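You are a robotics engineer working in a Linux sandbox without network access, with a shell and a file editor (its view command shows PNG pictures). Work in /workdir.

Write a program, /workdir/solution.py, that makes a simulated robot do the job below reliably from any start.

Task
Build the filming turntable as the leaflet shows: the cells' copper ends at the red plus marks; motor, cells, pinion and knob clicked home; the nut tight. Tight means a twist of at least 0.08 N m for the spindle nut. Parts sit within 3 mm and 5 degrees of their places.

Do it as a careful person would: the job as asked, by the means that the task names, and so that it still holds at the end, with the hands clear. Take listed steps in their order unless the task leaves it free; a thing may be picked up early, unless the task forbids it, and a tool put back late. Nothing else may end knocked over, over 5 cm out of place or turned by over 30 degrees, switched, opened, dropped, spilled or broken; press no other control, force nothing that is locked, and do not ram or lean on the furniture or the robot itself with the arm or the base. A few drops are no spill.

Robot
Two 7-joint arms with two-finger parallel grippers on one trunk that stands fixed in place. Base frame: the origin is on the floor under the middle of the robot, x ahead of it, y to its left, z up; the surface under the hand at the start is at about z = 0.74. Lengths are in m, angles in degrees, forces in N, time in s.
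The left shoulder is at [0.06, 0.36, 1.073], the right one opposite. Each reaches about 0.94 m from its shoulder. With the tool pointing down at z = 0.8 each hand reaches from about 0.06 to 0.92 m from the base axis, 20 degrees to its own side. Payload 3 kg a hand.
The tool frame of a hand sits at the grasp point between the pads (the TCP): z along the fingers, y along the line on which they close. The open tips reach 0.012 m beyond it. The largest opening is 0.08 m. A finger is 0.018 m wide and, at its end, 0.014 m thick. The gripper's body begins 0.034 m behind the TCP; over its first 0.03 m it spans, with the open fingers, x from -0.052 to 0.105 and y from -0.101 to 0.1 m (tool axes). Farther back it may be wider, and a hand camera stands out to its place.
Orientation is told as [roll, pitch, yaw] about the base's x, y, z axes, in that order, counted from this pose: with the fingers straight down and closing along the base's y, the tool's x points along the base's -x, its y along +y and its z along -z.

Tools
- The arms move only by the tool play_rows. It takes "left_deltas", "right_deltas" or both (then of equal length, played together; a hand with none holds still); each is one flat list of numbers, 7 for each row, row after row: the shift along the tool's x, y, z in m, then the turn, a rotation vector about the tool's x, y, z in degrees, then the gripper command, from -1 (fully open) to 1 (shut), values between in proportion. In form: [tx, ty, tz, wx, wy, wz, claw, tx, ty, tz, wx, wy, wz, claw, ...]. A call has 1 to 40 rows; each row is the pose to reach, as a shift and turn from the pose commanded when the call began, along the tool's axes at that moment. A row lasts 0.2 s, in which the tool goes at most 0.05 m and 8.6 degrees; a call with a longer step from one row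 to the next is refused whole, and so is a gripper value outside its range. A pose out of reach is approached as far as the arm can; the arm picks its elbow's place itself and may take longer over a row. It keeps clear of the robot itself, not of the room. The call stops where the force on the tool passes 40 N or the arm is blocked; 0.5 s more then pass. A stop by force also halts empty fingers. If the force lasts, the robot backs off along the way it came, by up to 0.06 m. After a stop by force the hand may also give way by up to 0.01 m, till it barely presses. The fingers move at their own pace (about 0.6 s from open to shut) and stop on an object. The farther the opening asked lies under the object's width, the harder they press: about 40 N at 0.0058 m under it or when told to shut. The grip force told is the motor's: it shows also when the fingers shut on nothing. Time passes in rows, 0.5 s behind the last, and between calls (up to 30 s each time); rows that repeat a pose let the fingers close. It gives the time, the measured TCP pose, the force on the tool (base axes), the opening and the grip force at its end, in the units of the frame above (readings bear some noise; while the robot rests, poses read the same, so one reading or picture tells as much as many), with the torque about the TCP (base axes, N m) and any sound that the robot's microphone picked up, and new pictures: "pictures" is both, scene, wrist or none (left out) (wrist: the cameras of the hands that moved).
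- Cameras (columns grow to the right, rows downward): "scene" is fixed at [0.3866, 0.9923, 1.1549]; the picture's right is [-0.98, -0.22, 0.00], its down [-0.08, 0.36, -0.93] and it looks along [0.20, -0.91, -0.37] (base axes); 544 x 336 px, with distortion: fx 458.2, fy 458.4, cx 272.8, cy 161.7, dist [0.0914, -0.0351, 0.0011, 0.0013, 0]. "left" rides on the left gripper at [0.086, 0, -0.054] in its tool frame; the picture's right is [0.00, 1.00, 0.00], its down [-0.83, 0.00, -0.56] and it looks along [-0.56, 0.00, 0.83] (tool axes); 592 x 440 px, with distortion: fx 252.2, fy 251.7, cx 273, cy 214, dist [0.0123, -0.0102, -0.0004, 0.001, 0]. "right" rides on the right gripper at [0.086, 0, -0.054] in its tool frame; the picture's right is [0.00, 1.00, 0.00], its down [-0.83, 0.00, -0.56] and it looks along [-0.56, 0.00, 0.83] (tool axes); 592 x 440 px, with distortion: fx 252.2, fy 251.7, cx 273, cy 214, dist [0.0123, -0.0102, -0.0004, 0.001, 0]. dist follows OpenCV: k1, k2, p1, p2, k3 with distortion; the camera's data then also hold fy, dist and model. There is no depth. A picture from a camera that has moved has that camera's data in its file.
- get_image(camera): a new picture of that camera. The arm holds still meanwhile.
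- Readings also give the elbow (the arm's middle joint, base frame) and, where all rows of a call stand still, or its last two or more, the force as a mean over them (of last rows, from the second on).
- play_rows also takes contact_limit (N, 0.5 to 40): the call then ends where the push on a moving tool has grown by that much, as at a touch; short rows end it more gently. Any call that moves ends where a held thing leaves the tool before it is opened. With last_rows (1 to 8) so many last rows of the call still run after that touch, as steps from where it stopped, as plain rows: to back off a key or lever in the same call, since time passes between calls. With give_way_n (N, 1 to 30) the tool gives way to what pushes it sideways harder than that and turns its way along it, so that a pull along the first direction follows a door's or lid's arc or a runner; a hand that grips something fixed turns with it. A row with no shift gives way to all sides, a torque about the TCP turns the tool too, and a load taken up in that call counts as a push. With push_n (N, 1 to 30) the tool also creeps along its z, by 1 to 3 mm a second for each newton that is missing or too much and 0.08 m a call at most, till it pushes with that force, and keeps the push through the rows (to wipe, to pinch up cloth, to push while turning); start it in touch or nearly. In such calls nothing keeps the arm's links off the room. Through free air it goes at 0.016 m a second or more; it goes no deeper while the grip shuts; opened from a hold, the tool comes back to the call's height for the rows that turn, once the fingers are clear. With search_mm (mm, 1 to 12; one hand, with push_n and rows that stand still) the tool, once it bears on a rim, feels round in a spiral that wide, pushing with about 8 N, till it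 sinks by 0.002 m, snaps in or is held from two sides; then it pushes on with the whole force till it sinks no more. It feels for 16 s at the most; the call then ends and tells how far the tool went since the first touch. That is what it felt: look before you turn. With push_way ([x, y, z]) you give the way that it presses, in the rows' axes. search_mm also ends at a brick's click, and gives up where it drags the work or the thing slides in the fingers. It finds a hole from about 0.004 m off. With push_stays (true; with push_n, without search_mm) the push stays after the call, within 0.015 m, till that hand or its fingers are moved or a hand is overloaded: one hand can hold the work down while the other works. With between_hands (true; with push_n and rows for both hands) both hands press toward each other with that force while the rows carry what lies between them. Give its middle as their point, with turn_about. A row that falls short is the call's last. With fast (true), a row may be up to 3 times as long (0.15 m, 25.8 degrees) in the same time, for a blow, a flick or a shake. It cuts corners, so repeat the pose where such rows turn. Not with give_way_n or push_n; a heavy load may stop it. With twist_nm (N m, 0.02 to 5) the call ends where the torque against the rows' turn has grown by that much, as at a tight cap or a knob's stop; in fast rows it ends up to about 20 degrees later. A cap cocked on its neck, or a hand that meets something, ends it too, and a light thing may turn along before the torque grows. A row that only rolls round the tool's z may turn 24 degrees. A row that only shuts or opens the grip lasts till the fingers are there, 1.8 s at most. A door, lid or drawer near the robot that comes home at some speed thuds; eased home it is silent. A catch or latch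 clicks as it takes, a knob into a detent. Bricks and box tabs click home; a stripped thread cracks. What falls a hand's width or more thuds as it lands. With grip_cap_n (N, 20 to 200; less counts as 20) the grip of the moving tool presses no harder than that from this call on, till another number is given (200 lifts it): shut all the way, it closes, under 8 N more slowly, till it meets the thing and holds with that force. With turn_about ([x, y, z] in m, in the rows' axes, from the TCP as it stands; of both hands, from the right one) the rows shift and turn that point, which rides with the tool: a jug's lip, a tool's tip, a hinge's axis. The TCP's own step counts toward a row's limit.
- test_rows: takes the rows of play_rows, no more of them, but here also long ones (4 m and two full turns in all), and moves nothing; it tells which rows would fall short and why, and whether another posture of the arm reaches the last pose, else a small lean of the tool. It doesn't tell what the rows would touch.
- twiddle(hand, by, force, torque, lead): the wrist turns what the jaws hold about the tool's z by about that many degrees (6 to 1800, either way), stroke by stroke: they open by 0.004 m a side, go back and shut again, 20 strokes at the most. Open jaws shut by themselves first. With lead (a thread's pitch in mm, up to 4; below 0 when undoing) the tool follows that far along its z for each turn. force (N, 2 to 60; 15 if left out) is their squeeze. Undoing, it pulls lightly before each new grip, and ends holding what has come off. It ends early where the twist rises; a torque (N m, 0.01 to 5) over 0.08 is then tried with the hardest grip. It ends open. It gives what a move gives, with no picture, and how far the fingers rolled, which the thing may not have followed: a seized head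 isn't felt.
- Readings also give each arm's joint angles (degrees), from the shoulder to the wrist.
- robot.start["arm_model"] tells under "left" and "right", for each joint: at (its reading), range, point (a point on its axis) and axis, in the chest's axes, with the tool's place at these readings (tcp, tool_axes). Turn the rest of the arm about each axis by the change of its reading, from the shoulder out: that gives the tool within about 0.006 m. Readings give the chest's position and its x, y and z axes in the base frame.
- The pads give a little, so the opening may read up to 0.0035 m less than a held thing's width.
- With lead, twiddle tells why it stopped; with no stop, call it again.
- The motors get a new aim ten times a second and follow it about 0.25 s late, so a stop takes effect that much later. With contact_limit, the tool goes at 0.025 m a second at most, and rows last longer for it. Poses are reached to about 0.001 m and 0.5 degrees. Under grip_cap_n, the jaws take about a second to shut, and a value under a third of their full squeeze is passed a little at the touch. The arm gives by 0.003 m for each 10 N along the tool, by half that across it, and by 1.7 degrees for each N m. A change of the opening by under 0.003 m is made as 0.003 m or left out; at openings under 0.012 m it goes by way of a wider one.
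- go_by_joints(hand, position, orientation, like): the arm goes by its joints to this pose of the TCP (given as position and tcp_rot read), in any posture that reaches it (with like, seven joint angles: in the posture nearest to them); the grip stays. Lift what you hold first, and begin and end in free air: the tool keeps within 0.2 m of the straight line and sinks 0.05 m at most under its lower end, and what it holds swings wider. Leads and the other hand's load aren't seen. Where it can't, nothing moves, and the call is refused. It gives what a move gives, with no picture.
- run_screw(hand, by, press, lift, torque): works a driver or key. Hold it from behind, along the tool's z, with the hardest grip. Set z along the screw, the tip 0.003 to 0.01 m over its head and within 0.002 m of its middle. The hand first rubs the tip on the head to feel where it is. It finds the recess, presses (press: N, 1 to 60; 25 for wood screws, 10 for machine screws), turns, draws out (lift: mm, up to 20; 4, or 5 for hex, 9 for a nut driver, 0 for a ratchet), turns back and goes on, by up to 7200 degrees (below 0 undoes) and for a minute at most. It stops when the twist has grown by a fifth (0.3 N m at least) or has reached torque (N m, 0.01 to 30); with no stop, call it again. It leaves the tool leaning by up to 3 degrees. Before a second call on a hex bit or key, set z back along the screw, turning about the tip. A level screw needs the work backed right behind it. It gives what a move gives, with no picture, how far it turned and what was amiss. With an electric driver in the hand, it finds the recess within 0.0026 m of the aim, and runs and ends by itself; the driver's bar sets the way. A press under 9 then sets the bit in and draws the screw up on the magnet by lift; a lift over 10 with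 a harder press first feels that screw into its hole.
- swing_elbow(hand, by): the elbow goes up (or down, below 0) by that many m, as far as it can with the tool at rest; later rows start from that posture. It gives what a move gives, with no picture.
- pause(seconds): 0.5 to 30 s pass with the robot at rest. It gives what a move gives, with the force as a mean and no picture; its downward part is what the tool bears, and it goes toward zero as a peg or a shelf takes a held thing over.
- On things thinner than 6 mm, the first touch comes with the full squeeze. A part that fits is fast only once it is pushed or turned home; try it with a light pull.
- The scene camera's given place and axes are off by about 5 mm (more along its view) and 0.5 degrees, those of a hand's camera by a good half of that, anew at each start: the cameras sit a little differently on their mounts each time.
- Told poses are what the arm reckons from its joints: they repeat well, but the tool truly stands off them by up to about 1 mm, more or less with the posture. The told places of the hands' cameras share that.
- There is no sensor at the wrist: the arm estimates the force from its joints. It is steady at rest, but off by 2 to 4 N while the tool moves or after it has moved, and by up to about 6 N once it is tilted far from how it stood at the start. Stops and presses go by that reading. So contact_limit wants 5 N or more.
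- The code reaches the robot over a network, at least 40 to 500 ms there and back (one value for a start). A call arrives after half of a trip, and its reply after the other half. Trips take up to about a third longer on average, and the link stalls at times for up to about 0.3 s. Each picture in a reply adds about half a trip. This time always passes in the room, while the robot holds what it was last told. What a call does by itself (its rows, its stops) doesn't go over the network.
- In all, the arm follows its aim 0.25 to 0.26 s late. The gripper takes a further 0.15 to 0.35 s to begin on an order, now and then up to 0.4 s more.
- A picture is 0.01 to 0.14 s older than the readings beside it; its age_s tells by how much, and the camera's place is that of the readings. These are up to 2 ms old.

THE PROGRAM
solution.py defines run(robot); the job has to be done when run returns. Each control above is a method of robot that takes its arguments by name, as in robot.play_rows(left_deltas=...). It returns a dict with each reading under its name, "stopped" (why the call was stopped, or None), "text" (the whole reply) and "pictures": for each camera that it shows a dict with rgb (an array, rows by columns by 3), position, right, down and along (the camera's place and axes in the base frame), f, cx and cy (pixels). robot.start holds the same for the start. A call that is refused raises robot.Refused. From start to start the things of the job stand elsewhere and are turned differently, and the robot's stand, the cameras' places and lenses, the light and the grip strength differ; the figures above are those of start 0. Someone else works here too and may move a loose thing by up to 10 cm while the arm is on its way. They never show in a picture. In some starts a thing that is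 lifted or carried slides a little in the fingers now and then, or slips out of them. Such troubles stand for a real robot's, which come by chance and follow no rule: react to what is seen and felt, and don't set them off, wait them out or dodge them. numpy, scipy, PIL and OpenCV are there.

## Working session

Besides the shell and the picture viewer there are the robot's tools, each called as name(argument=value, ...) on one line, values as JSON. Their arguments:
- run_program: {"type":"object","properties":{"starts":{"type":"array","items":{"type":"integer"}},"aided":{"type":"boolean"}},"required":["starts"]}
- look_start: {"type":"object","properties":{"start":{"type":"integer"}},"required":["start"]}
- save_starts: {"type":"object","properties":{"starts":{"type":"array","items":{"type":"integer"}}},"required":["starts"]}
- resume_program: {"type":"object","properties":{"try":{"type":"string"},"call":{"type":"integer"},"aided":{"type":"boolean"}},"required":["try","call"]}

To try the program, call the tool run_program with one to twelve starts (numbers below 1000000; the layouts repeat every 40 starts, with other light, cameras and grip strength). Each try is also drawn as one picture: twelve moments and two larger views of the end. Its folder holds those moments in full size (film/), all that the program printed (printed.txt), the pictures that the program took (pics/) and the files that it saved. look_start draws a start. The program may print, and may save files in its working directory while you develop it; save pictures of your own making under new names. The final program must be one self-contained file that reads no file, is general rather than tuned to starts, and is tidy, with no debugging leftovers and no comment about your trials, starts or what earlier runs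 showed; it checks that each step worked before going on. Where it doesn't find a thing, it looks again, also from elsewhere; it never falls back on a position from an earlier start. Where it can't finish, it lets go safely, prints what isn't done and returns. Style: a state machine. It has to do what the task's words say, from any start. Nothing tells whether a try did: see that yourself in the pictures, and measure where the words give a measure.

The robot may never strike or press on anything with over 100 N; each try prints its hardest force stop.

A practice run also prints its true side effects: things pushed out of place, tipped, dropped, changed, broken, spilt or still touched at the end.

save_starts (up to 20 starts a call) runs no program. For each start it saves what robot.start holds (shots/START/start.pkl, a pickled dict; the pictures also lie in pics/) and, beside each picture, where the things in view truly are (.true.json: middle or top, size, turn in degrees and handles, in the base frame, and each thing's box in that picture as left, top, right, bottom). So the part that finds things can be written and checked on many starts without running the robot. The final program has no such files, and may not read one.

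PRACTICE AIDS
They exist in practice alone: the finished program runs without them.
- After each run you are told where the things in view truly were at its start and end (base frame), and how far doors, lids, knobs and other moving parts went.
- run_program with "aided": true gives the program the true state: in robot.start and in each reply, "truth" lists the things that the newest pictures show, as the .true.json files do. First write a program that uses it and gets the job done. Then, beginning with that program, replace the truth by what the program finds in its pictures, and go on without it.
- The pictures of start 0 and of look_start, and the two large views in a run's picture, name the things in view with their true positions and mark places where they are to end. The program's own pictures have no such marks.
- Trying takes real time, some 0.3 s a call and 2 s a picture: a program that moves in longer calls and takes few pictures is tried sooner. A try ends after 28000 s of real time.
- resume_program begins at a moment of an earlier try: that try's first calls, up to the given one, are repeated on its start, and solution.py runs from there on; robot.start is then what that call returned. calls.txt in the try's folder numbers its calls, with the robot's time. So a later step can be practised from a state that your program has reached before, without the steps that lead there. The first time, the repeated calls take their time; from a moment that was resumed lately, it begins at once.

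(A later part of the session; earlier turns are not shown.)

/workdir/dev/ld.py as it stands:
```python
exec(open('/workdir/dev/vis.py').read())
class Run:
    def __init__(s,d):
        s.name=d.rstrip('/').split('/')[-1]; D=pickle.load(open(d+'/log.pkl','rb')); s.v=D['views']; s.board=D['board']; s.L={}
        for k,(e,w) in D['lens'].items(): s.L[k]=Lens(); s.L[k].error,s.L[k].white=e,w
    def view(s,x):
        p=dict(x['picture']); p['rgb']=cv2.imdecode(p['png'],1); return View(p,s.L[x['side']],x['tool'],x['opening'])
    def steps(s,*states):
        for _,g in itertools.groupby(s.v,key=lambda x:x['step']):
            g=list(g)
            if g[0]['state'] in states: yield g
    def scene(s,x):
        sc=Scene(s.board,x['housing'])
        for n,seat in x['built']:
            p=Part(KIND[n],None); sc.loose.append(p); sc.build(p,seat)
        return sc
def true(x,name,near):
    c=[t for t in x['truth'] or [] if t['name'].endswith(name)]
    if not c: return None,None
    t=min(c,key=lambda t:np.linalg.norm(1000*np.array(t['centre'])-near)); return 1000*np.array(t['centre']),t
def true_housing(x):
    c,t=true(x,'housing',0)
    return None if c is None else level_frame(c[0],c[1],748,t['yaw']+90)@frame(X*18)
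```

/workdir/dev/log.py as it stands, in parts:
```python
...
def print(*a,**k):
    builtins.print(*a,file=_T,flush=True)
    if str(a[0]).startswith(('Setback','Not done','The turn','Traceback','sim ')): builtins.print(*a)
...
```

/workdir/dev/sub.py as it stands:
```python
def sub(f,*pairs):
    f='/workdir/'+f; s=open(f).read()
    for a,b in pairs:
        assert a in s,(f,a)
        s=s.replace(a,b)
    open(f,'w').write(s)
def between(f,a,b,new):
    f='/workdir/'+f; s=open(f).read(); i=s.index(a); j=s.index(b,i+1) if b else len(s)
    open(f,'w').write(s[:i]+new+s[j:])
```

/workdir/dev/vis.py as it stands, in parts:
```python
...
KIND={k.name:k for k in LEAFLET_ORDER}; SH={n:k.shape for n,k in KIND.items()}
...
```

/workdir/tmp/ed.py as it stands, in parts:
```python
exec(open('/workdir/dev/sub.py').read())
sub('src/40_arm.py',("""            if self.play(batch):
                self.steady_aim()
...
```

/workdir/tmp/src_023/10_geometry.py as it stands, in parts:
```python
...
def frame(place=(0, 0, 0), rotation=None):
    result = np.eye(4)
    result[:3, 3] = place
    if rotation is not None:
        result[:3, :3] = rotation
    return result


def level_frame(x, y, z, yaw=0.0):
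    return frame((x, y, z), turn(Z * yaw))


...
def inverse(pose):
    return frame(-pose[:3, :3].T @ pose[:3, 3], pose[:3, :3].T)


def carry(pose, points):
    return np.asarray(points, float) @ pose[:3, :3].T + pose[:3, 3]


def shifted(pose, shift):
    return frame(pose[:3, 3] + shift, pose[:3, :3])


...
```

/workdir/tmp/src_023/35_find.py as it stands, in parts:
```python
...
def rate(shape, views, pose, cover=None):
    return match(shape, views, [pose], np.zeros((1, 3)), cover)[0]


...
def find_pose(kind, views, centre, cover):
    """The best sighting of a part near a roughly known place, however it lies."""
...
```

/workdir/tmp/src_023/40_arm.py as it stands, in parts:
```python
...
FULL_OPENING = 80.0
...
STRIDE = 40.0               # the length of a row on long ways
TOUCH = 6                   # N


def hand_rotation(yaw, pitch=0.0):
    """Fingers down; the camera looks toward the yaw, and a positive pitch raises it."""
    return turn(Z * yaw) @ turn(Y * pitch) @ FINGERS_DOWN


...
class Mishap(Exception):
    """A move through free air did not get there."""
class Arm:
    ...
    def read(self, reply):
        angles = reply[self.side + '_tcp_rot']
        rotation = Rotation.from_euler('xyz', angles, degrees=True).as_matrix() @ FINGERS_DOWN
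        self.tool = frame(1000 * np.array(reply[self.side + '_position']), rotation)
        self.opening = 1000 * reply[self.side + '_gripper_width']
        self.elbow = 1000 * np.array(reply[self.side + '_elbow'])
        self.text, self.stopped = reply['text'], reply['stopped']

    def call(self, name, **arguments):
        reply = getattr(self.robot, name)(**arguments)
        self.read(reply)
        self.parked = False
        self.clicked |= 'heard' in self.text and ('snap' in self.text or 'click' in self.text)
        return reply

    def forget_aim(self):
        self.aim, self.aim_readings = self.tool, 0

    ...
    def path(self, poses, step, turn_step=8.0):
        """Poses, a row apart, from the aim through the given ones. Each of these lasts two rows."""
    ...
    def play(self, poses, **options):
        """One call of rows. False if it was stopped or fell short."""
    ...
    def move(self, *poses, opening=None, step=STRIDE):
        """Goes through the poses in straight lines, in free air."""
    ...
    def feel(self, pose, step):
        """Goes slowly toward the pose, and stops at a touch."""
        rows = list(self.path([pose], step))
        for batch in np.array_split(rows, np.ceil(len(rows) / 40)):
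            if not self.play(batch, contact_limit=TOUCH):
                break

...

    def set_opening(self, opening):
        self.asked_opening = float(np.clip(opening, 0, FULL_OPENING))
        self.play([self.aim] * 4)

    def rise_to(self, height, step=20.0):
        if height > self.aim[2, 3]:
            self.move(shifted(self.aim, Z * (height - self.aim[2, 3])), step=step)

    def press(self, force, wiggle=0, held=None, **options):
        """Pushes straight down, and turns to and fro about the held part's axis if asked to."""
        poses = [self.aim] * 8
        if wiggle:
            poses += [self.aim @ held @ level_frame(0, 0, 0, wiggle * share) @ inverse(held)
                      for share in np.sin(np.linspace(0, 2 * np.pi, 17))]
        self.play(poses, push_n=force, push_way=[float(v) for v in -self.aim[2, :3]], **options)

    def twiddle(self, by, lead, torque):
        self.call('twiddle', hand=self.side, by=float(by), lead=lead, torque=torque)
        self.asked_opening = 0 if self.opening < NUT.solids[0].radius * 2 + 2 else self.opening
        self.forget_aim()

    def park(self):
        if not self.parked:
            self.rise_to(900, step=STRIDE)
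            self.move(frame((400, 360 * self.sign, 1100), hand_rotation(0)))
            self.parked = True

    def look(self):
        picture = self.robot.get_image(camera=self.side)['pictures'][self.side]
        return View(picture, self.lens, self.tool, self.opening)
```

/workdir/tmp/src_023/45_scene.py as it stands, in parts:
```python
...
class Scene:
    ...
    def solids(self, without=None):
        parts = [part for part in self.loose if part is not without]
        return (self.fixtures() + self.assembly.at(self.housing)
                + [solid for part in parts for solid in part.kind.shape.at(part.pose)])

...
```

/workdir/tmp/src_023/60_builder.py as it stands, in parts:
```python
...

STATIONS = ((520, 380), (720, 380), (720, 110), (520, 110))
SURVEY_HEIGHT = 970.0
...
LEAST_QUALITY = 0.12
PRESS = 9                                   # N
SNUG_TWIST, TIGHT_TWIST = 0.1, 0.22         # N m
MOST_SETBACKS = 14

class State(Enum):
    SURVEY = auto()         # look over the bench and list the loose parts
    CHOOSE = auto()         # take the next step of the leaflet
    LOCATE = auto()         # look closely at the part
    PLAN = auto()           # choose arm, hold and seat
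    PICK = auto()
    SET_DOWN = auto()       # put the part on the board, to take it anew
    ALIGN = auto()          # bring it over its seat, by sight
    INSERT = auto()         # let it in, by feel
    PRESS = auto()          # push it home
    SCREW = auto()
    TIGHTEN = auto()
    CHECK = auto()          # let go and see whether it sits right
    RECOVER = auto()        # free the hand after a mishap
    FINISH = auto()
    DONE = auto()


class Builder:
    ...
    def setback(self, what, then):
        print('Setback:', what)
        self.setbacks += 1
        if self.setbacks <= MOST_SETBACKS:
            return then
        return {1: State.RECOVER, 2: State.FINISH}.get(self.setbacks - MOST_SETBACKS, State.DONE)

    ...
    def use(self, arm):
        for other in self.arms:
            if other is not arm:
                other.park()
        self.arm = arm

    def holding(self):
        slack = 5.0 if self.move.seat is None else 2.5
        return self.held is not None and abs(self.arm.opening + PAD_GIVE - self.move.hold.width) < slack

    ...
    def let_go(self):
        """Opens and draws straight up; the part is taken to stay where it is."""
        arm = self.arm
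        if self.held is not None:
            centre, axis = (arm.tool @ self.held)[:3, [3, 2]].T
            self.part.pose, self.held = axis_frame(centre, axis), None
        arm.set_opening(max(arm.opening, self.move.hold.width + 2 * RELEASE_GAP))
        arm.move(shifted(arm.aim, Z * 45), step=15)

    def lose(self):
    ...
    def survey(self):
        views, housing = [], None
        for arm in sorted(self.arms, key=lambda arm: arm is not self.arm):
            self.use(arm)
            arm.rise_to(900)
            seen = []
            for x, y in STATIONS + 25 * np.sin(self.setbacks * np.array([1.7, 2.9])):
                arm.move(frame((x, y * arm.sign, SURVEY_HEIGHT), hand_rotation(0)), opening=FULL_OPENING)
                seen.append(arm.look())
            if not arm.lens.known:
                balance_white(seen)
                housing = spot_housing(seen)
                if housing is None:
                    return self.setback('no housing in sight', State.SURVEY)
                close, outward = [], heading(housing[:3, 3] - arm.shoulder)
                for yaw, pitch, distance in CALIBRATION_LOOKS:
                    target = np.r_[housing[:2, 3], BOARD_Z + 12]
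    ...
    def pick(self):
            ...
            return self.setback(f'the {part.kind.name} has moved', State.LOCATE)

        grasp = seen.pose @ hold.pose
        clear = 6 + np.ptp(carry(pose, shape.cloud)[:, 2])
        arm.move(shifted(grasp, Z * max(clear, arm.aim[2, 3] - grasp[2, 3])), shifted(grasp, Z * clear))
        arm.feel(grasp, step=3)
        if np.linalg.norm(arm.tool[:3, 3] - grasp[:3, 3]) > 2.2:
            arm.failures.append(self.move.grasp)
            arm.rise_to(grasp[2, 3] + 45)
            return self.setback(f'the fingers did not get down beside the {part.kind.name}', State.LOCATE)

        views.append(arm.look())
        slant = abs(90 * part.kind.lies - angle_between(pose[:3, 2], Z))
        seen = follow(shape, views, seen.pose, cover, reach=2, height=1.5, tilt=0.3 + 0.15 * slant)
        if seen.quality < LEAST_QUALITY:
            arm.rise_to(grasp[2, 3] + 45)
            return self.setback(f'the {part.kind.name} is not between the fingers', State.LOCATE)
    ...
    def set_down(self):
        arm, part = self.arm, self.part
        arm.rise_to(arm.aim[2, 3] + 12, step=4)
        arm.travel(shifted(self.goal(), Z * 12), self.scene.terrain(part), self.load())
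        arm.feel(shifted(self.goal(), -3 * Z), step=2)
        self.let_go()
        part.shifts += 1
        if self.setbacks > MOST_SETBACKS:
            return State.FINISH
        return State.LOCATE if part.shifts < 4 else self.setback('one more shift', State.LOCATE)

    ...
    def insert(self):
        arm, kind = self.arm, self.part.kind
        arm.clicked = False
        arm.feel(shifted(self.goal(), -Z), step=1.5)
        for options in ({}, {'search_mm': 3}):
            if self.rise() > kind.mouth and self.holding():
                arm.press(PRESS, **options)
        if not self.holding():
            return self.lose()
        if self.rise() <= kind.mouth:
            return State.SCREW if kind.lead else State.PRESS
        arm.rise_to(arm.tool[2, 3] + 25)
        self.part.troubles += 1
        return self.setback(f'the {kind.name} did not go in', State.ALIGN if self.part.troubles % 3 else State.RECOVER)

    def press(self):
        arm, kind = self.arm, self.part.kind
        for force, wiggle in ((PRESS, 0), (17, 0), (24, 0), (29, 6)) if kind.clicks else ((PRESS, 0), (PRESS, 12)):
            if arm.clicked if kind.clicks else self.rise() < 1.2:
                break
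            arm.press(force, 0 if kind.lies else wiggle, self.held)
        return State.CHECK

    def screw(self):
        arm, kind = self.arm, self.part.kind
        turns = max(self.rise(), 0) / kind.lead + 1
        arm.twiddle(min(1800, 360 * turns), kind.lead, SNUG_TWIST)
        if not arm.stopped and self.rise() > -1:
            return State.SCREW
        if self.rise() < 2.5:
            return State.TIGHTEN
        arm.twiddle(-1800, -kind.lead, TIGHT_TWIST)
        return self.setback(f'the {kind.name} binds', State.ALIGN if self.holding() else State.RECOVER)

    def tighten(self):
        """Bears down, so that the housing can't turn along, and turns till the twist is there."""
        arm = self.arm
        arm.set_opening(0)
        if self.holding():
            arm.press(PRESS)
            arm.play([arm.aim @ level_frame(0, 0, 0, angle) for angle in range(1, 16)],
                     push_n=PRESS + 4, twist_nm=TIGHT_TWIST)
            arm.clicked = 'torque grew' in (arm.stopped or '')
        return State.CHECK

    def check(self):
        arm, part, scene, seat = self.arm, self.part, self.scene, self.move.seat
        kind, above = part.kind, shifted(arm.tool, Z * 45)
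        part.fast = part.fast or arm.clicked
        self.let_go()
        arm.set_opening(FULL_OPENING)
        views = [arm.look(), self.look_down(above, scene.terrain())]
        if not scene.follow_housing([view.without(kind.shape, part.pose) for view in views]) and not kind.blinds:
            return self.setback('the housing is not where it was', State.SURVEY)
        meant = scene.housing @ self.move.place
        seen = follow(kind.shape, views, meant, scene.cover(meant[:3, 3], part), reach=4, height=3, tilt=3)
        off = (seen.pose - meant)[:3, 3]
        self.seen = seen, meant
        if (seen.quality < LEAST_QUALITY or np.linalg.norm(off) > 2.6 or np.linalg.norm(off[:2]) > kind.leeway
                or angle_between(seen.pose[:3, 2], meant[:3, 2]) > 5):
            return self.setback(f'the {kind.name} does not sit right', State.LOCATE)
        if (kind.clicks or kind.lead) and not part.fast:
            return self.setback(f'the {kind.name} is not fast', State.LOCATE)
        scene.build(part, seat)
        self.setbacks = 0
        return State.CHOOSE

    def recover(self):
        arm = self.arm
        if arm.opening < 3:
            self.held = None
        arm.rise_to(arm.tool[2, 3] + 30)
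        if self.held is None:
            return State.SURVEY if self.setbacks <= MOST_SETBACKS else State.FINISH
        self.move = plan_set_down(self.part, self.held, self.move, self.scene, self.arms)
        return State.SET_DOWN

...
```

resume_program(try="023_start71", call=60, aided=false)

```text
start 71: the program ran to its end; ended at 144 s after 11 calls; force stops 0; side effects: none; picture: runs/026_start71/film.png
truly, at the start (base frame, m): small gear middle [0.544, -0.085, 0.754], turned -31.0 degrees; large gear middle [0.68, -0.13, 0.762], turned -90.0 degrees; orange roller middle [0.8, 0.164, 0.756], turned 106.0 degrees; orange roller middle [0.849, 0.273, 0.756], turned 11.0 degrees; orange roller middle [0.734, 0.307, 0.756], turned 44.0 degrees; black platter middle [0.735, 0.474, 0.759], turned 40.0 degrees; display plinth middle [0.759, -0.051, 0.764], turned 72.0 degrees; gear motor middle [0.553, -0.159, 0.761], turned 37.0 degrees; green cell middle [0.557, 0.337, 0.755], turned -92.0 degrees; green cell middle [0.645, 0.26, 0.759], turned -90.0 degrees; brass pinion middle [0.67, -0.055, 0.759], turned -90.0 degrees; speed knob middle [0.52, -0.276, 0.751], turned 95.0 degrees; spindle nut middle [0.807, -0.204, 0.754], turned 157.0 degrees; turntable housing middle [0.657, 0.095, 0.78], turned -90.0 degrees; blue kit board middle [0.705, 0.095, 0.753], turned -90.0 degrees
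truly, at the end (base frame, m): small gear middle [0.544, -0.085, 0.754], turned -31.0 degrees; large gear middle [0.68, -0.13, 0.762], turned -90.0 degrees; orange roller middle [0.8, 0.164, 0.756], turned 106.0 degrees; orange roller middle [0.849, 0.273, 0.756], turned 11.0 degrees; orange roller middle [0.734, 0.307, 0.756], turned 44.0 degrees; black platter middle [0.735, 0.474, 0.759], turned 40.0 degrees; display plinth middle [0.759, -0.051, 0.764], turned 72.0 degrees; gear motor middle [0.674, 0.043, 0.767], turned 109.0 degrees; green cell middle [0.557, 0.337, 0.755], turned -92.0 degrees; green cell middle [0.645, 0.26, 0.759], turned -90.0 degrees; brass pinion middle [0.67, -0.055, 0.759], turned -90.0 degrees; speed knob middle [0.52, -0.276, 0.751], turned 95.0 degrees; spindle nut middle [0.807, -0.204, 0.754], turned 157.0 degrees
start t 123.5 [675.5  43.1 778.5] [-0.3  0.3 70.1] F [0.3 0.1 0.1] T [0.07, -0.05, -0.18] w 26.4 g 44 stopped in row 6 (right hand): the force on the tool changed by as much as was asked; the commanded pose now lies on the row's line, as far along as t
24 t 126.0 [675.6  43.5 772. ] [ 0.  -0.3 70.2] F [-3.1 -0.  16.5] T [0.17, 0.12, -0.12] w 26.4 g 44 heard: snap
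[]
relax t 128.5 [675.6  43.5 772. ] [ 0.  -0.4 70.2] F [ 0.1 -0.2 20.9] T [0.17, 0.14, -0.08] w 26.4 g 44
relax t 130.3 [675.6  43.5 772. ] [ 0.  -0.4 70.2] F [ 0.  -0.2 20.8] T [0.17, 0.12, -0.08] w 26.4 g 44
open t 132.8 [675.6  43.5 772.1] [ 0.  -0.3 70.1] F [ 0.4 -0.7  0.3] T [0.25, -0.07, 0.06] w 34.2 g 0
[]
up t 134.8 [672.3  40.5 781.6] [ 0.3  0.  70.6] F [-1.   0.1 -0.2] T [0.33, -0.28, -0.14] w 34.2 g 0
up t 136.7 [673.7  40.7 901.5] [ 0.3  0.  70.6] F [-0.2  0.2 -0.8] T [0.13, -0.13, -0.09] w 34.2 g 0
joints t 140.0 [ 400.1 -359.7 1100.1] [-0.1 -0.1 -0.1] F [ 0.1 -0.   2.1] T [0.17, 0.02, -0.06] w 34.2 g 0
[0.2, -39.3, -0.1, 150.6, -0.2, 68.5, 0.3] [-0.076, -0.3609, 1.37] None
joints t 142.2 [ 579.5 -359.8 1030.3] [-0.2  0.1  0. ] F [-0.2  1.8  0. ] T [-0.07, -0.11, -0.01] w 34.2 g 0
[0.2, -2.1, -0.1, 127.4, -0.2, 54.7, 0.2] [0.1308, -0.36, 1.392] None
joints t 144.2 [ 399.6 -359.9 1100.2] [-0.1 -0.2  0. ] F [ 2.3  1.6 -1. ] T [0.07, 0.0, -0.13] w 34.2 g 0
[0.2, -39.3, -0.1, 150.6, -0.2, 68.5, 0.2] [-0.0771, -0.3611, 1.3699] None
time_s: 144.2
left_position: [0.3991, 0.3593, 1.1005]
left_tcp_rot: [0.2, 0.0, -0.2]
left_ft_force: [0.7, -0.7, -0.3]
left_torque: [0.1, 0.21, -0.16]
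left_gripper_width: 0.0801
left_grasp_force: 0.0
left_joint angles: [21.4, -41.5, -18.3, 150.2, -13.0, 70.3, 11.8]
left_elbow: [-0.0711, 0.4391, 1.361]
right_position: [0.3996, -0.3599, 1.1002]
right_tcp_rot: [-0.1, -0.2, 0.0]
right_ft_force: [2.3, 1.6, -1.0]
right_torque: [0.07, 0.0, -0.13]
right_gripper_width: 0.0342
right_grasp_force: 0.1
right_joint angles: [0.2, -39.3, -0.1, 150.6, -0.2, 68.5, 0.2]
right_elbow: [-0.0771, -0.3611, 1.3699]
chest position: [0.0001, -0.0002, 1.0731]
chest axes: [[1.0, -0.0002, 0.0], [0.0002, 1.0, 0.0], [0.0, 0.0, 1.0]]
```

```bash
cd /workdir
cat > tmp/e1.py <<'E'
exec(open('/workdir/dev/sub.py').read())
sub('src/40_arm.py',
("TOUCH = 6                   # N\n","""TOUCH, GIVE_WAY = 6, 2      # N
CLEAR_HEIGHT = 930.0
PARKED = (400, 360, 1100), (0, -39, 0, 150, 0, 68, 0)       # the tool's place, and the joint angles
READY = (580, 360, 1030), (0, -2, 0, 127, 0, 55, 0)
"""))
between('src/40_arm.py',"    def set_opening(self, opening):","    def look(self):",'''    def set_opening(self, opening):
        self.asked_opening = float(np.clip(opening, 0, FULL_OPENING))
        if not self.play([self.aim] * 4):
            self.play([self.aim] * 4)

    def lift(self, rise, step=15.0):
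        """Draws straight up, as far as that goes."""
        top = shifted(self.aim, Z * rise)
        if rise > 0 and not self.play(list(self.path([top], step))) and self.stopped:
            self.play(list(self.path([top], step)))

    def press(self, force, poses=None, **options):
        """Pushes straight down, through the poses if any are given."""
        self.play(poses or [self.aim] * 8, push_n=force, push_way=[float(v) for v in -self.aim[2, :3]], **options)

    def bear_down(self, force):
        """Pushes straight down and gives way sideways, so that nothing is wedged or shoved."""
        self.press(force, give_way_n=GIVE_WAY)

    def twiddle(self, by, lead, torque):
        """Turns the thing between the fingers, and gives the angle by which they rolled."""
        reply = self.call('twiddle', hand=self.side, by=float(by), lead=lead, torque=torque)
        self.asked_opening = 0 if self.opening < NUT.solids[0].radius * 2 + 2 else self.opening
        self.forget_aim()
        return reply.get('fingers rolled', 0)

    def take_posture(self, place, angles):
        self.lift(CLEAR_HEIGHT - self.aim[2, 3], STRIDE)
        self.call('go_by_joints', hand=self.side, position=[float(v) for v in np.multiply(place, (1, self.sign, 1)) / 1000],
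                  orientation=[0, 0, 0], like=list(angles))
        self.forget_aim()
        if self.stopped:
            raise Mishap(f'the {self.side} arm did not get there: {self.stopped}')

    def park(self):
        if not self.parked:
            self.take_posture(*PARKED)
            self.parked = True

''')
sub('src/60_builder.py',
("STATIONS = ((520, 380), (720, 380), (720, 110), (520, 110))","STATIONS = ((470, 380, -20), (720, 380, 0), (720, 110, 0), (470, 110, -20))           # x, y, pitch"),
("PRESS = 9                                   # N\nSNUG_TWIST, TIGHT_TWIST = 0.1, 0.22         # N m\n",
 "EASED, GENTLE, FIRM, HARD = 4, 8, 24, 30    # N\nSNUG_TWIST, TIGHT_TWIST = 0.1, 0.16         # N m\nTHUMB_OPENING = 10.0\n"),
("    PRESS = auto()          # push it home\n","    PRESS = auto()          # push it home\n    THUMB = auto()          # the same from above, where it slides in the fingers\n"),
("""        self.arm = arm

""","""        self.arm = arm
        if arm.parked:
            arm.take_posture(*READY)

"""),
("        arm.move(shifted(arm.aim, Z * 45), step=15)\n","        arm.lift(45)\n"),
("""            arm.rise_to(900)
            seen = []
            for x, y in STATIONS + 25 * np.sin(self.setbacks * np.array([1.7, 2.9])):
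                arm.move(frame((x, y * arm.sign, SURVEY_HEIGHT), hand_rotation(0)), opening=FULL_OPENING)
""","""            arm.lift(CLEAR_HEIGHT - arm.aim[2, 3], STRIDE)
            seen = []
            for x, y, pitch in STATIONS + 25 * np.sin(self.setbacks * np.array([1.7, 2.9, 0])):
                arm.move(frame((x, y * arm.sign, SURVEY_HEIGHT), hand_rotation(0, pitch)), opening=FULL_OPENING)
"""),
("arm.rise_to(grasp[2, 3] + 45)","arm.lift(45)"),
("arm.rise_to(arm.aim[2, 3] + 12, step=4)","arm.lift(12, step=4)"),
("""        for options in ({}, {'search_mm': 3}):
            if self.rise() > kind.mouth and self.holding():
                arm.press(PRESS, **options)
""","""        if self.rise() > kind.mouth and self.holding():
            arm.bear_down(GENTLE)
        if self.rise() > kind.mouth and self.holding():
            arm.press(GENTLE, search_mm=3)
"""),
("        arm.rise_to(arm.tool[2, 3] + 25)\n        self.part.troubles","        arm.lift(25)\n        self.part.troubles"),
("""        if arm.opening < 3:
            self.held = None
        arm.rise_to(arm.tool[2, 3] + 30)
""","""        if arm.opening < 3 or arm.asked_opening > 0:
            self.held = None
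        arm.lift(min(30, CLEAR_HEIGHT - arm.aim[2, 3]))
"""),
)
between('src/60_builder.py',"    def press(self):","    def check(self):",'''    def press(self):
        arm, kind = self.arm, self.part.kind
        if kind.clicks:
            for force in (GENTLE, FIRM):
                if not arm.clicked:
                    arm.bear_down(force)
            arm.bear_down(EASED)
            return State.CHECK if arm.clicked or self.part.fast else State.THUMB
        if self.rise() > 1.2:
            arm.bear_down(GENTLE)
        if self.rise() > 1.2 and not kind.lies:
            about = arm.aim @ self.held
            arm.press(GENTLE, [about @ level_frame(0, 0, 0, 12 * share) @ inverse(self.held)
                               for share in np.sin(np.linspace(0, 2 * np.pi, 17))])
        return State.CHECK

    def thumb(self):
        arm, centre = self.arm, (self.arm.tool @ self.held)[:3, 3]
        self.let_go()
        lowest = np.array([9 * np.clip(-20 * arm.aim[2, 0], -1, 1), 0, FINGER_TIP])
        pose = shifted(arm.aim, centre - carry(arm.aim, lowest))
        arm.move(shifted(pose, Z * 20), opening=THUMB_OPENING, step=5)
        arm.feel(pose, step=2)
        for force in (FIRM, HARD):
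            if not arm.clicked:
                arm.bear_down(force)
        arm.bear_down(EASED)
        arm.lift(10)
        return State.CHECK

    def screw(self):
        """Runs the nut down. The hand lags behind it, so its rise is reckoned from the turns."""
        arm, kind, rise = self.arm, self.part.kind, self.rise()
        for _ in range(4):
            rise -= arm.twiddle(900, kind.lead, SNUG_TWIST) * kind.lead / 360
            stopped = arm.stopped
            arm.feel(shifted(arm.aim, Z * (max(rise, 0) - self.rise())), step=1.5)
            if stopped:
                break
        if not stopped or 'twist' not in stopped:
            return State.CHECK
        if rise < 3:
            return State.TIGHTEN
        arm.twiddle(-900, -kind.lead, 2 * TIGHT_TWIST)
        return self.setback(f'the {kind.name} binds', State.ALIGN) if self.holding() else State.CHECK

    def tighten(self):
        """Bears down, so that the housing can't turn along, and turns till the twist is there."""
        arm = self.arm
        arm.set_opening(0)
        if self.holding():
            arm.bear_down(GENTLE)
            arm.press(GENTLE, [arm.aim @ level_frame(0, 0, 0, angle) for angle in range(1, 16)],
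                      twist_nm=SNUG_TWIST if self.part.troubles else TIGHT_TWIST)
            arm.clicked = 'torque grew' in (arm.stopped or '')
        self.part.troubles += 1
        return State.CHECK

''')
E
python3 tmp/e1.py && grep -n "rise_to" src/*.py; grep -n "fingers rolled" -r runs/016*/printed.txt | head -3; cat dev/slides.py dev/parts.py dev/survey.py; sed -n 1,40p dev/vis.py
```

```text
2:twiddle 180 t=426.7 [-0.7  0.7 75.7] F [-1.6  0.1 -1.2] w 39.2 fingers rolled: 180.0 strokes: 2
3:[-0.1, 0.1, -60.1] [0.03, -0.08, 0.04] ['left_mean force', 'right_mean force', 'fingers rolled', 'strokes']
26:fingers rolled: 180.0
exec(open('/workdir/dev/ld.py').read())
np.set_printoptions(precision=1,suppress=True,linewidth=220)
for d in sys.argv[1:]:
    r=Run(d)
    for i,x in enumerate(r.v):
        if x['state']=='ALIGN' and r.v[i-1]['state']=='PICK':
            p=r.v[i-1]; k=x['kind']; c0,t0=true(p,k,p['tool'][:3,3]); out=[]
            g=[y for y in r.v[i:i+2] if y['step']==x['step']]
            for y in g:
                c,t=true(y,k,y['tool'][:3,3])
                if t and t0: out.append((carry(inverse(y['tool']),c)-carry(inverse(p['tool']),c0),t['tilt']))
            H=follow_held(SH[k],[r.view(y) for y in g],x['held']); e=(H-x['held'])[:3,3]; pit=angle_between(H[:3,2],x['held'][:3,2])
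            if out and (abs(out[-1][0][2])>1.4 or abs(out[-1][0][0])>2.2 or abs(e[2])>0 or pit>0.1): print(r.name,int(x['t']),k,'true',[o[0] for o in out],t0['tilt'],[o[1] for o in out],'lean %.0f/%.0f'%(angle_between(p['tool'][:3,2],-Z),angle_between(x['tool'][:3,2],-Z)),'est z %.1f pitch %.0f'%(e[2],pit))
exec(open('/workdir/dev/vis.py').read())
ims=[]; out=[]
for f in RUNS:
    d,L=loadrun(f,True); close=[x for x in d if not isinstance(x['tag'],str)]; seen=set(); B=pickle.load(open(f.replace('data.pkl','cal.pkl'),'rb'))['board']
    for a,b in zip(close[::2],close[1::2]):
        name,c=a['tag']
        if len(sys.argv)>1 and name not in sys.argv[1:]: continue
        T=[t for t in a['truth'] if np.linalg.norm(np.array(t['centre'])*1000-c)<3]
        if not T: continue
        views=[a['view'],b['view']]; [v.layers for v in views]; t=time.time()
        r=find_pose(KIND[name],views,c+[2,-1.5,1],cover=Shape(SLAB.at(B)+HOLDERS.at(B)))
        e,q,P=r.evidence,r.quality,r.pose
        print(f[-16:-9],f'{name:11s} ev {e:6.0f} q {q:.2f}',P[:3,3]-c,'tilt %.1f'%angle_between(P[:3,2],Z),'head %.0f'%heading(P[:3,2]),'true',T[0]['tilt'],T[0]['yaw'],'%.1fs'%(time.time()-t))
        out.append((f,name,d.index(a) if 0 else [i for i,x in enumerate(d) if x is a][0],P,T[0]))
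        if name not in seen: ims.append(overlay(views[0],[(SH[name],P)],P[:3,3],np.abs(SH[name].cloud).max()*1.35,150))
        seen.add(name)
        for v in views: v.renew()
    if len(sys.argv)==1:
        while len(ims)%10: ims.append(ims[-1]*0)
grid(ims,10,'tmp/a.png')
if len(sys.argv)==1: pickle.dump(out,open('tmp/poses.pkl','wb'))
exec(open('/workdir/dev/vis.py').read())
_peaks=peaks
def peaks(plan,count,apart,least):
    P=list(_peaks(plan,count+1,apart,0.01)); V=[plan[tuple(((p-PLAN[0,0])/2).astype(int))] for p in P]
    print('[',' '.join('%.2f'%v for v in V[:count]),'/',' '.join('%.2f'%v for v in V[count:]),']',end=' ')
    return _peaks(plan,count,apart,least)
def report(sc,views,T):
    t0=time.time(); sc.take_stock(views)
    err=lambda p:min([np.linalg.norm(np.array(t['centre'])*1000-p.pose[:3,3]) for t in T if p.kind.name in t['name']]+[999])
    print('\n  %.1f s'%(time.time()-t0),len(sc.loose),' '.join('%s %.0f'%(p.kind.name,err(p)) for p in sc.loose))
if __name__=='__main__':
  for f in RUNS:
    if len(sys.argv)>1 and not any(a in f for a in sys.argv[1:]): continue
    d,L=loadrun(f,True); cal=pickle.load(open(f.replace('data.pkl','cal.pkl'),'rb'))
    sv=[x for x in d if x['tag']=='survey']; views=[x['view'] for x in sv]
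    T={tuple(t['centre']):t for x in sv for t in x['truth']}
    report(Scene(cal['board'],cal['housing']['left']),views,list(T.values()))
import sys,glob,pickle,time; sys.path.insert(0,'/workdir/dev')
exec(''.join(open(f).read() for f in sorted(glob.glob('/workdir/src/*.py'))))
from util import grid
np.set_printoptions(precision=2,suppress=True,linewidth=200)
RUNS=sorted(glob.glob('/workdir/runs/*/data.pkl'))
KIND={k.name:k for k in LEAFLET_ORDER}; SH={n:k.shape for n,k in KIND.items()}
def loadrun(f,cal=False):
    d=pickle.load(open(f,'rb')); L={'left':Lens(),'right':Lens()}
    if cal:
        for s,(e,w) in pickle.load(open(f.replace('data.pkl','cal.pkl'),'rb'))['lens'].items(): L[s].error,L[s].white=e,w
    for x in d: x['view']=View(x['picture'],L[x['side']],x['tool'],x['opening']); del x['picture']
    return d,L
def truth(d,name):
    for x in d:
        for t in x['truth']:
            if name in t['name']: return np.array(t['centre'])*1000,t
def overlay(view,things,centre=None,half=None,size=300,mask=False):
    if centre is None: c=np.array([view.size[0]/2,view.size[1]/2]); half=view.size[0]/2
    else: c=view.pixels(np.array(centre)); half=half*view.focal[0]/carry(inverse(view.pose),centre)[2]
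    k=size/(2*half); h=size if centre is not None else int(size*view.size[1]/view.size[0])
    M=np.array([[-k,0,size/2+k*c[0]],[0,-k,h/2+k*c[1]]])
    img=view.image*(0.6+0.4*view.clear[...,None]) if mask else view.image
    im=cv2.warpAffine(img,M,(size,h),flags=cv2.INTER_CUBIC)
    im=(im*min(2.0,235/max(np.percentile(im,99),1))).clip(0,255).astype(np.uint8)
    for shape,pose in things:
        p,_=shape.edges(carry(inverse(pose),view.eye))
        for q in view.pixels(carry(pose,p))@M[:,:2].T+M[:,2]:
            if abs(q).max()<5000: cv2.circle(im,(int(q[0]*16),int(q[1]*16)),10,(255,255,0),-1,cv2.LINE_AA,4)
    return im
```

```bash
cd /workdir && cat > tmp/locq.py <<'E'
exec(open('/workdir/dev/ld.py').read())
from multiprocessing import Pool
cv2.setNumThreads(1)
def job(d):
    r=Run(d); out=[]
    for g in r.steps('LOCATE'):
        if len(g)<2: continue
        x=g[-1]; k=KIND[x['kind']]; views=[r.view(y) for y in g]; sc=r.scene(x); c0=x['part'][:3,3]
        cover=sc.cover(c0); s=find_pose(k,views,c0,cover); c,t=true(x,k.name,s.pose[:3,3])
        if c is None: c,t=true(g[0],k.name,s.pose[:3,3])
        err=999 if c is None else np.linalg.norm(c-s.pose[:3,3])
        # a false place
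        off=np.array([1,0.3,0])*(k.shape.radius*2+22); f=find_pose(k,views,c0+off,sc.cover(c0+off)); c2,_=true(x,k.name,f.pose[:3,3])
        ferr=999 if c2 is None else np.linalg.norm(c2-f.pose[:3,3])
        out.append((r.name,int(x['t']),k.name,s.quality,err,f.quality,ferr))
    return out
if __name__=='__main__':
    R=sum(Pool(4).map(job,sys.argv[1:]),[])
    for n in KIND:
        good=sorted(q[3] for q in R if q[2]==n and q[4]<5); bad=sorted([q[3] for q in R if q[2]==n and q[4]>=5]); fa=sorted([q[5] for q in R if q[2]==n and q[6]>=5])
        print(n,'good',np.round(good[:4],2),'med %.2f'%np.median(good),'bad',np.round(bad[-5:],2),'false',np.round(fa[-5:],2))
E
nproc; free -g | head -2; time OMP_NUM_THREADS=1 python3 tmp/locq.py runs/021_* runs/023_*
```

```text
2
               total        used        free      shared  buff/cache   available
Mem:               3           0           3           0           0           3
motor good [0.35 0.38 0.38 0.4 ] med 0.43 bad [0.27 0.34 0.34 0.36 0.4 ] false [0.19 0.22 0.23 0.23 0.27]
cell good [0.43 0.46 0.48 0.49] med 0.53 bad [] false [0. 0. 0. 0. 0.]
pinion good [0.39 0.41 0.42 0.42] med 0.42 bad [] false [-0.01 -0.   -0.   -0.    0.14]
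small gear good [0.45 0.45 0.46 0.46] med 0.47 bad [] false [-0.13 -0.12 -0.09  0.    0.05]
large gear good [0.47 0.47 0.49 0.5 ] med 0.51 bad [] false [-0.18 -0.12 -0.04 -0.02 -0.  ]
roller good [0.25 0.27 0.31 0.31] med 0.42 bad [0.26] false [0.02 0.02 0.03 0.05 0.15]
knob good [0.33 0.34 0.35 0.36] med 0.37 bad [0.02] false [0.03 0.03 0.12 0.15 0.19]
platter good [0.57 0.58 0.6  0.61] med 0.61 bad [] false [-0.16 -0.15 -0.14 -0.13 -0.11]
nut good [0.45 0.47 0.48 0.49] med 0.53 bad [0.38 0.38 0.42 0.43 0.48] false [0.36 0.36 0.37 0.37 0.38]
plinth good [0.72 0.72 0.73 0.75] med 0.76 bad [] false [0.39 0.39 0.4  0.41 0.48]
real	3m35.708s
user	6m50.025s
sys	0m4.455s
```

```bash
cd /workdir && cat > tmp/locq.py <<'E'
exec(open('/workdir/dev/ld.py').read())
from multiprocessing import Pool
cv2.setNumThreads(1)
def edgeq(shape,views,pose,cover):
    s=copy.copy(shape); s.surface=lambda eye:(np.empty((0,3)),np.empty(0),np.empty(0,int))
    return rate(s,views,pose,cover).quality
def job(d):
    r=Run(d); out=[]
    for g in r.steps('LOCATE'):
        if len(g)<2 or g[-1]['kind'] not in ('motor','nut','plinth','knob','roller'): continue
        x=g[-1]; k=KIND[x['kind']]; views=[r.view(y) for y in g]; sc=r.scene(x); c0=x['part'][:3,3]
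        for off in (np.zeros(3),np.array([1,0.3,0])*(k.shape.radius*2+22)):
            cover=sc.cover(c0+off); s=find_pose(k,views,c0+off,cover); errs=[np.linalg.norm(c-s.pose[:3,3]) for c in (true(y,k.name,s.pose[:3,3])[0] for y in g) if c is not None]
            near=min([(np.linalg.norm(1000*np.array(t['centre'])-s.pose[:3,3]),t['name']) for y in g for t in y['truth']]+[(999,'')])
            out.append((r.name,int(x['t']),k.name,off.any(),s.quality,edgeq(k.shape,views,s.pose,cover),min(errs+[999]),near,s.pose[:3,3]))
    return out
if __name__=='__main__':
    R=sum(Pool(2).map(job,sys.argv[1:],1),[]); pickle.dump(R,open('tmp/locq.pkl','wb'))
    for n in ('motor','nut','plinth','knob','roller'):
        good=[q for q in R if q[2]==n and q[6]<5]; bad=[q for q in R if q[2]==n and q[6]>=5]
        print(n,'good q',np.round(sorted(q[4] for q in good)[:4],2),'edge',np.round(sorted(q[5] for q in good)[:5],2))
        for q in sorted(bad,key=lambda q:-q[5])[:6]: print('    bad',q[0],q[1],q[3],'q %.2f e %.2f err %.0f'%q[4:7],'%.0f %s'%q[7],q[8].round())
E
time OMP_NUM_THREADS=1 python3 tmp/locq.py runs/021_* runs/023_*
```

```text
motor good q [0.35 0.38 0.38 0.4 ] edge [0.27 0.27 0.3  0.33 0.36]
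    bad 023_start78 128 False q 0.40 e 0.36 err 372 6 spindle nut [ 704. -267.  751.]
    bad 023_start65 406 False q 0.34 e 0.28 err 335 6 spindle nut [ 694. -330.  749.]
    bad 023_start65 385 False q 0.36 e 0.27 err 334 6 spindle nut [ 692. -329.  748.]
    bad 023_start65 367 False q 0.34 e 0.27 err 333 7 spindle nut [ 698. -326.  749.]
    bad 023_start78 141 True q 0.27 e 0.26 err 760 273 turntable leaflet [1057.  263.  740.]
    bad 023_start49 84 True q 0.03 e 0.17 err 74 6 brass pinion [ 671. -205.  753.]
nut good q [0.45 0.47 0.48 0.49] edge [0.38 0.43 0.44 0.44 0.45]
    bad 021_start0 637 True q 0.12 e 0.36 err 53 53 spindle nut [ 735. -299.  740.]
    bad 021_start0 660 False q 0.48 e 0.29 err 9 9 spindle nut [ 690. -312.  744.]
    bad 021_start0 678 True q 0.14 e 0.25 err 52 52 spindle nut [ 731. -294.  735.]
    bad 021_start0 637 False q 0.36 e 0.23 err 24 24 spindle nut [ 698. -310.  731.]
    bad 021_start0 642 False q 0.38 e 0.23 err 38 38 spindle nut [ 705. -309.  719.]
    bad 021_start0 655 False q 0.42 e 0.22 err 16 16 spindle nut [ 692. -309.  737.]
plinth good q [0.72 0.72 0.73 0.75] edge [0.61 0.61 0.61 0.64 0.65]
    bad 021_start32 905 True q 0.48 e 0.21 err 91 91 display plinth [845. -92. 755.]
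    bad 021_start12 946 True q 0.35 e 0.18 err 103 103 display plinth [809. -74. 782.]
    bad 023_start40 1226 True q 0.41 e 0.00 err 100 100 display plinth [904. -76. 761.]
    bad 021_start0 977 True q 0.39 e -0.01 err 97 97 display plinth [898. -79. 766.]
    bad 021_start0 928 True q 0.40 e -0.03 err 94 94 display plinth [898. -79. 765.]
    bad 023_start49 1127 True q 0.33 e -0.03 err 111 111 display plinth [ 904. -177.  759.]
knob good q [0.33 0.34 0.35 0.36] edge [0.27 0.27 0.27 0.28 0.29]
    bad 021_start12 612 True q 0.12 e 0.17 err 47 47 speed knob [ 509. -213.  728.]
    bad 023_start40 677 True q 0.15 e 0.16 err 32 32 speed knob [ 644. -299.  736.]
    bad 021_start0 544 True q 0.03 e 0.12 err 34 34 speed knob [ 646. -298.  738.]
    bad 021_start8 553 True q -0.03 e 0.10 err 40 40 speed knob [ 498. -326.  738.]
    bad 021_start12 606 True q 0.03 e 0.07 err 44 44 speed knob [ 505. -207.  736.]
    bad 023_start54 767 True q -0.02 e 0.05 err 44 44 speed knob [ 551. -324.  738.]
roller good q [0.25 0.27 0.31 0.31] edge [0.13 0.15 0.18 0.21 0.21]
    bad 023_start71 533 True q 0.15 e 0.31 err 56 56 orange roller [900. 299. 761.]
    bad 023_start54 707 True q -0.01 e 0.19 err 62 62 orange roller [813. 121. 766.]
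    bad 021_start32 364 True q -0.00 e 0.19 err 47 47 orange roller [814. 141. 765.]
    bad 023_start54 510 True q -0.08 e 0.16 err 37 37 orange roller [828.   5. 745.]
    bad 023_start79 414 True q -0.10 e 0.13 err 69 47 gear motor [ 683. -129.  750.]
    bad 023_start49 459 True q -0.03 e 0.12 err 54 54 orange roller [898. -12. 762.]
real	2m7.336s
user	3m57.212s
sys	0m3.005s
```

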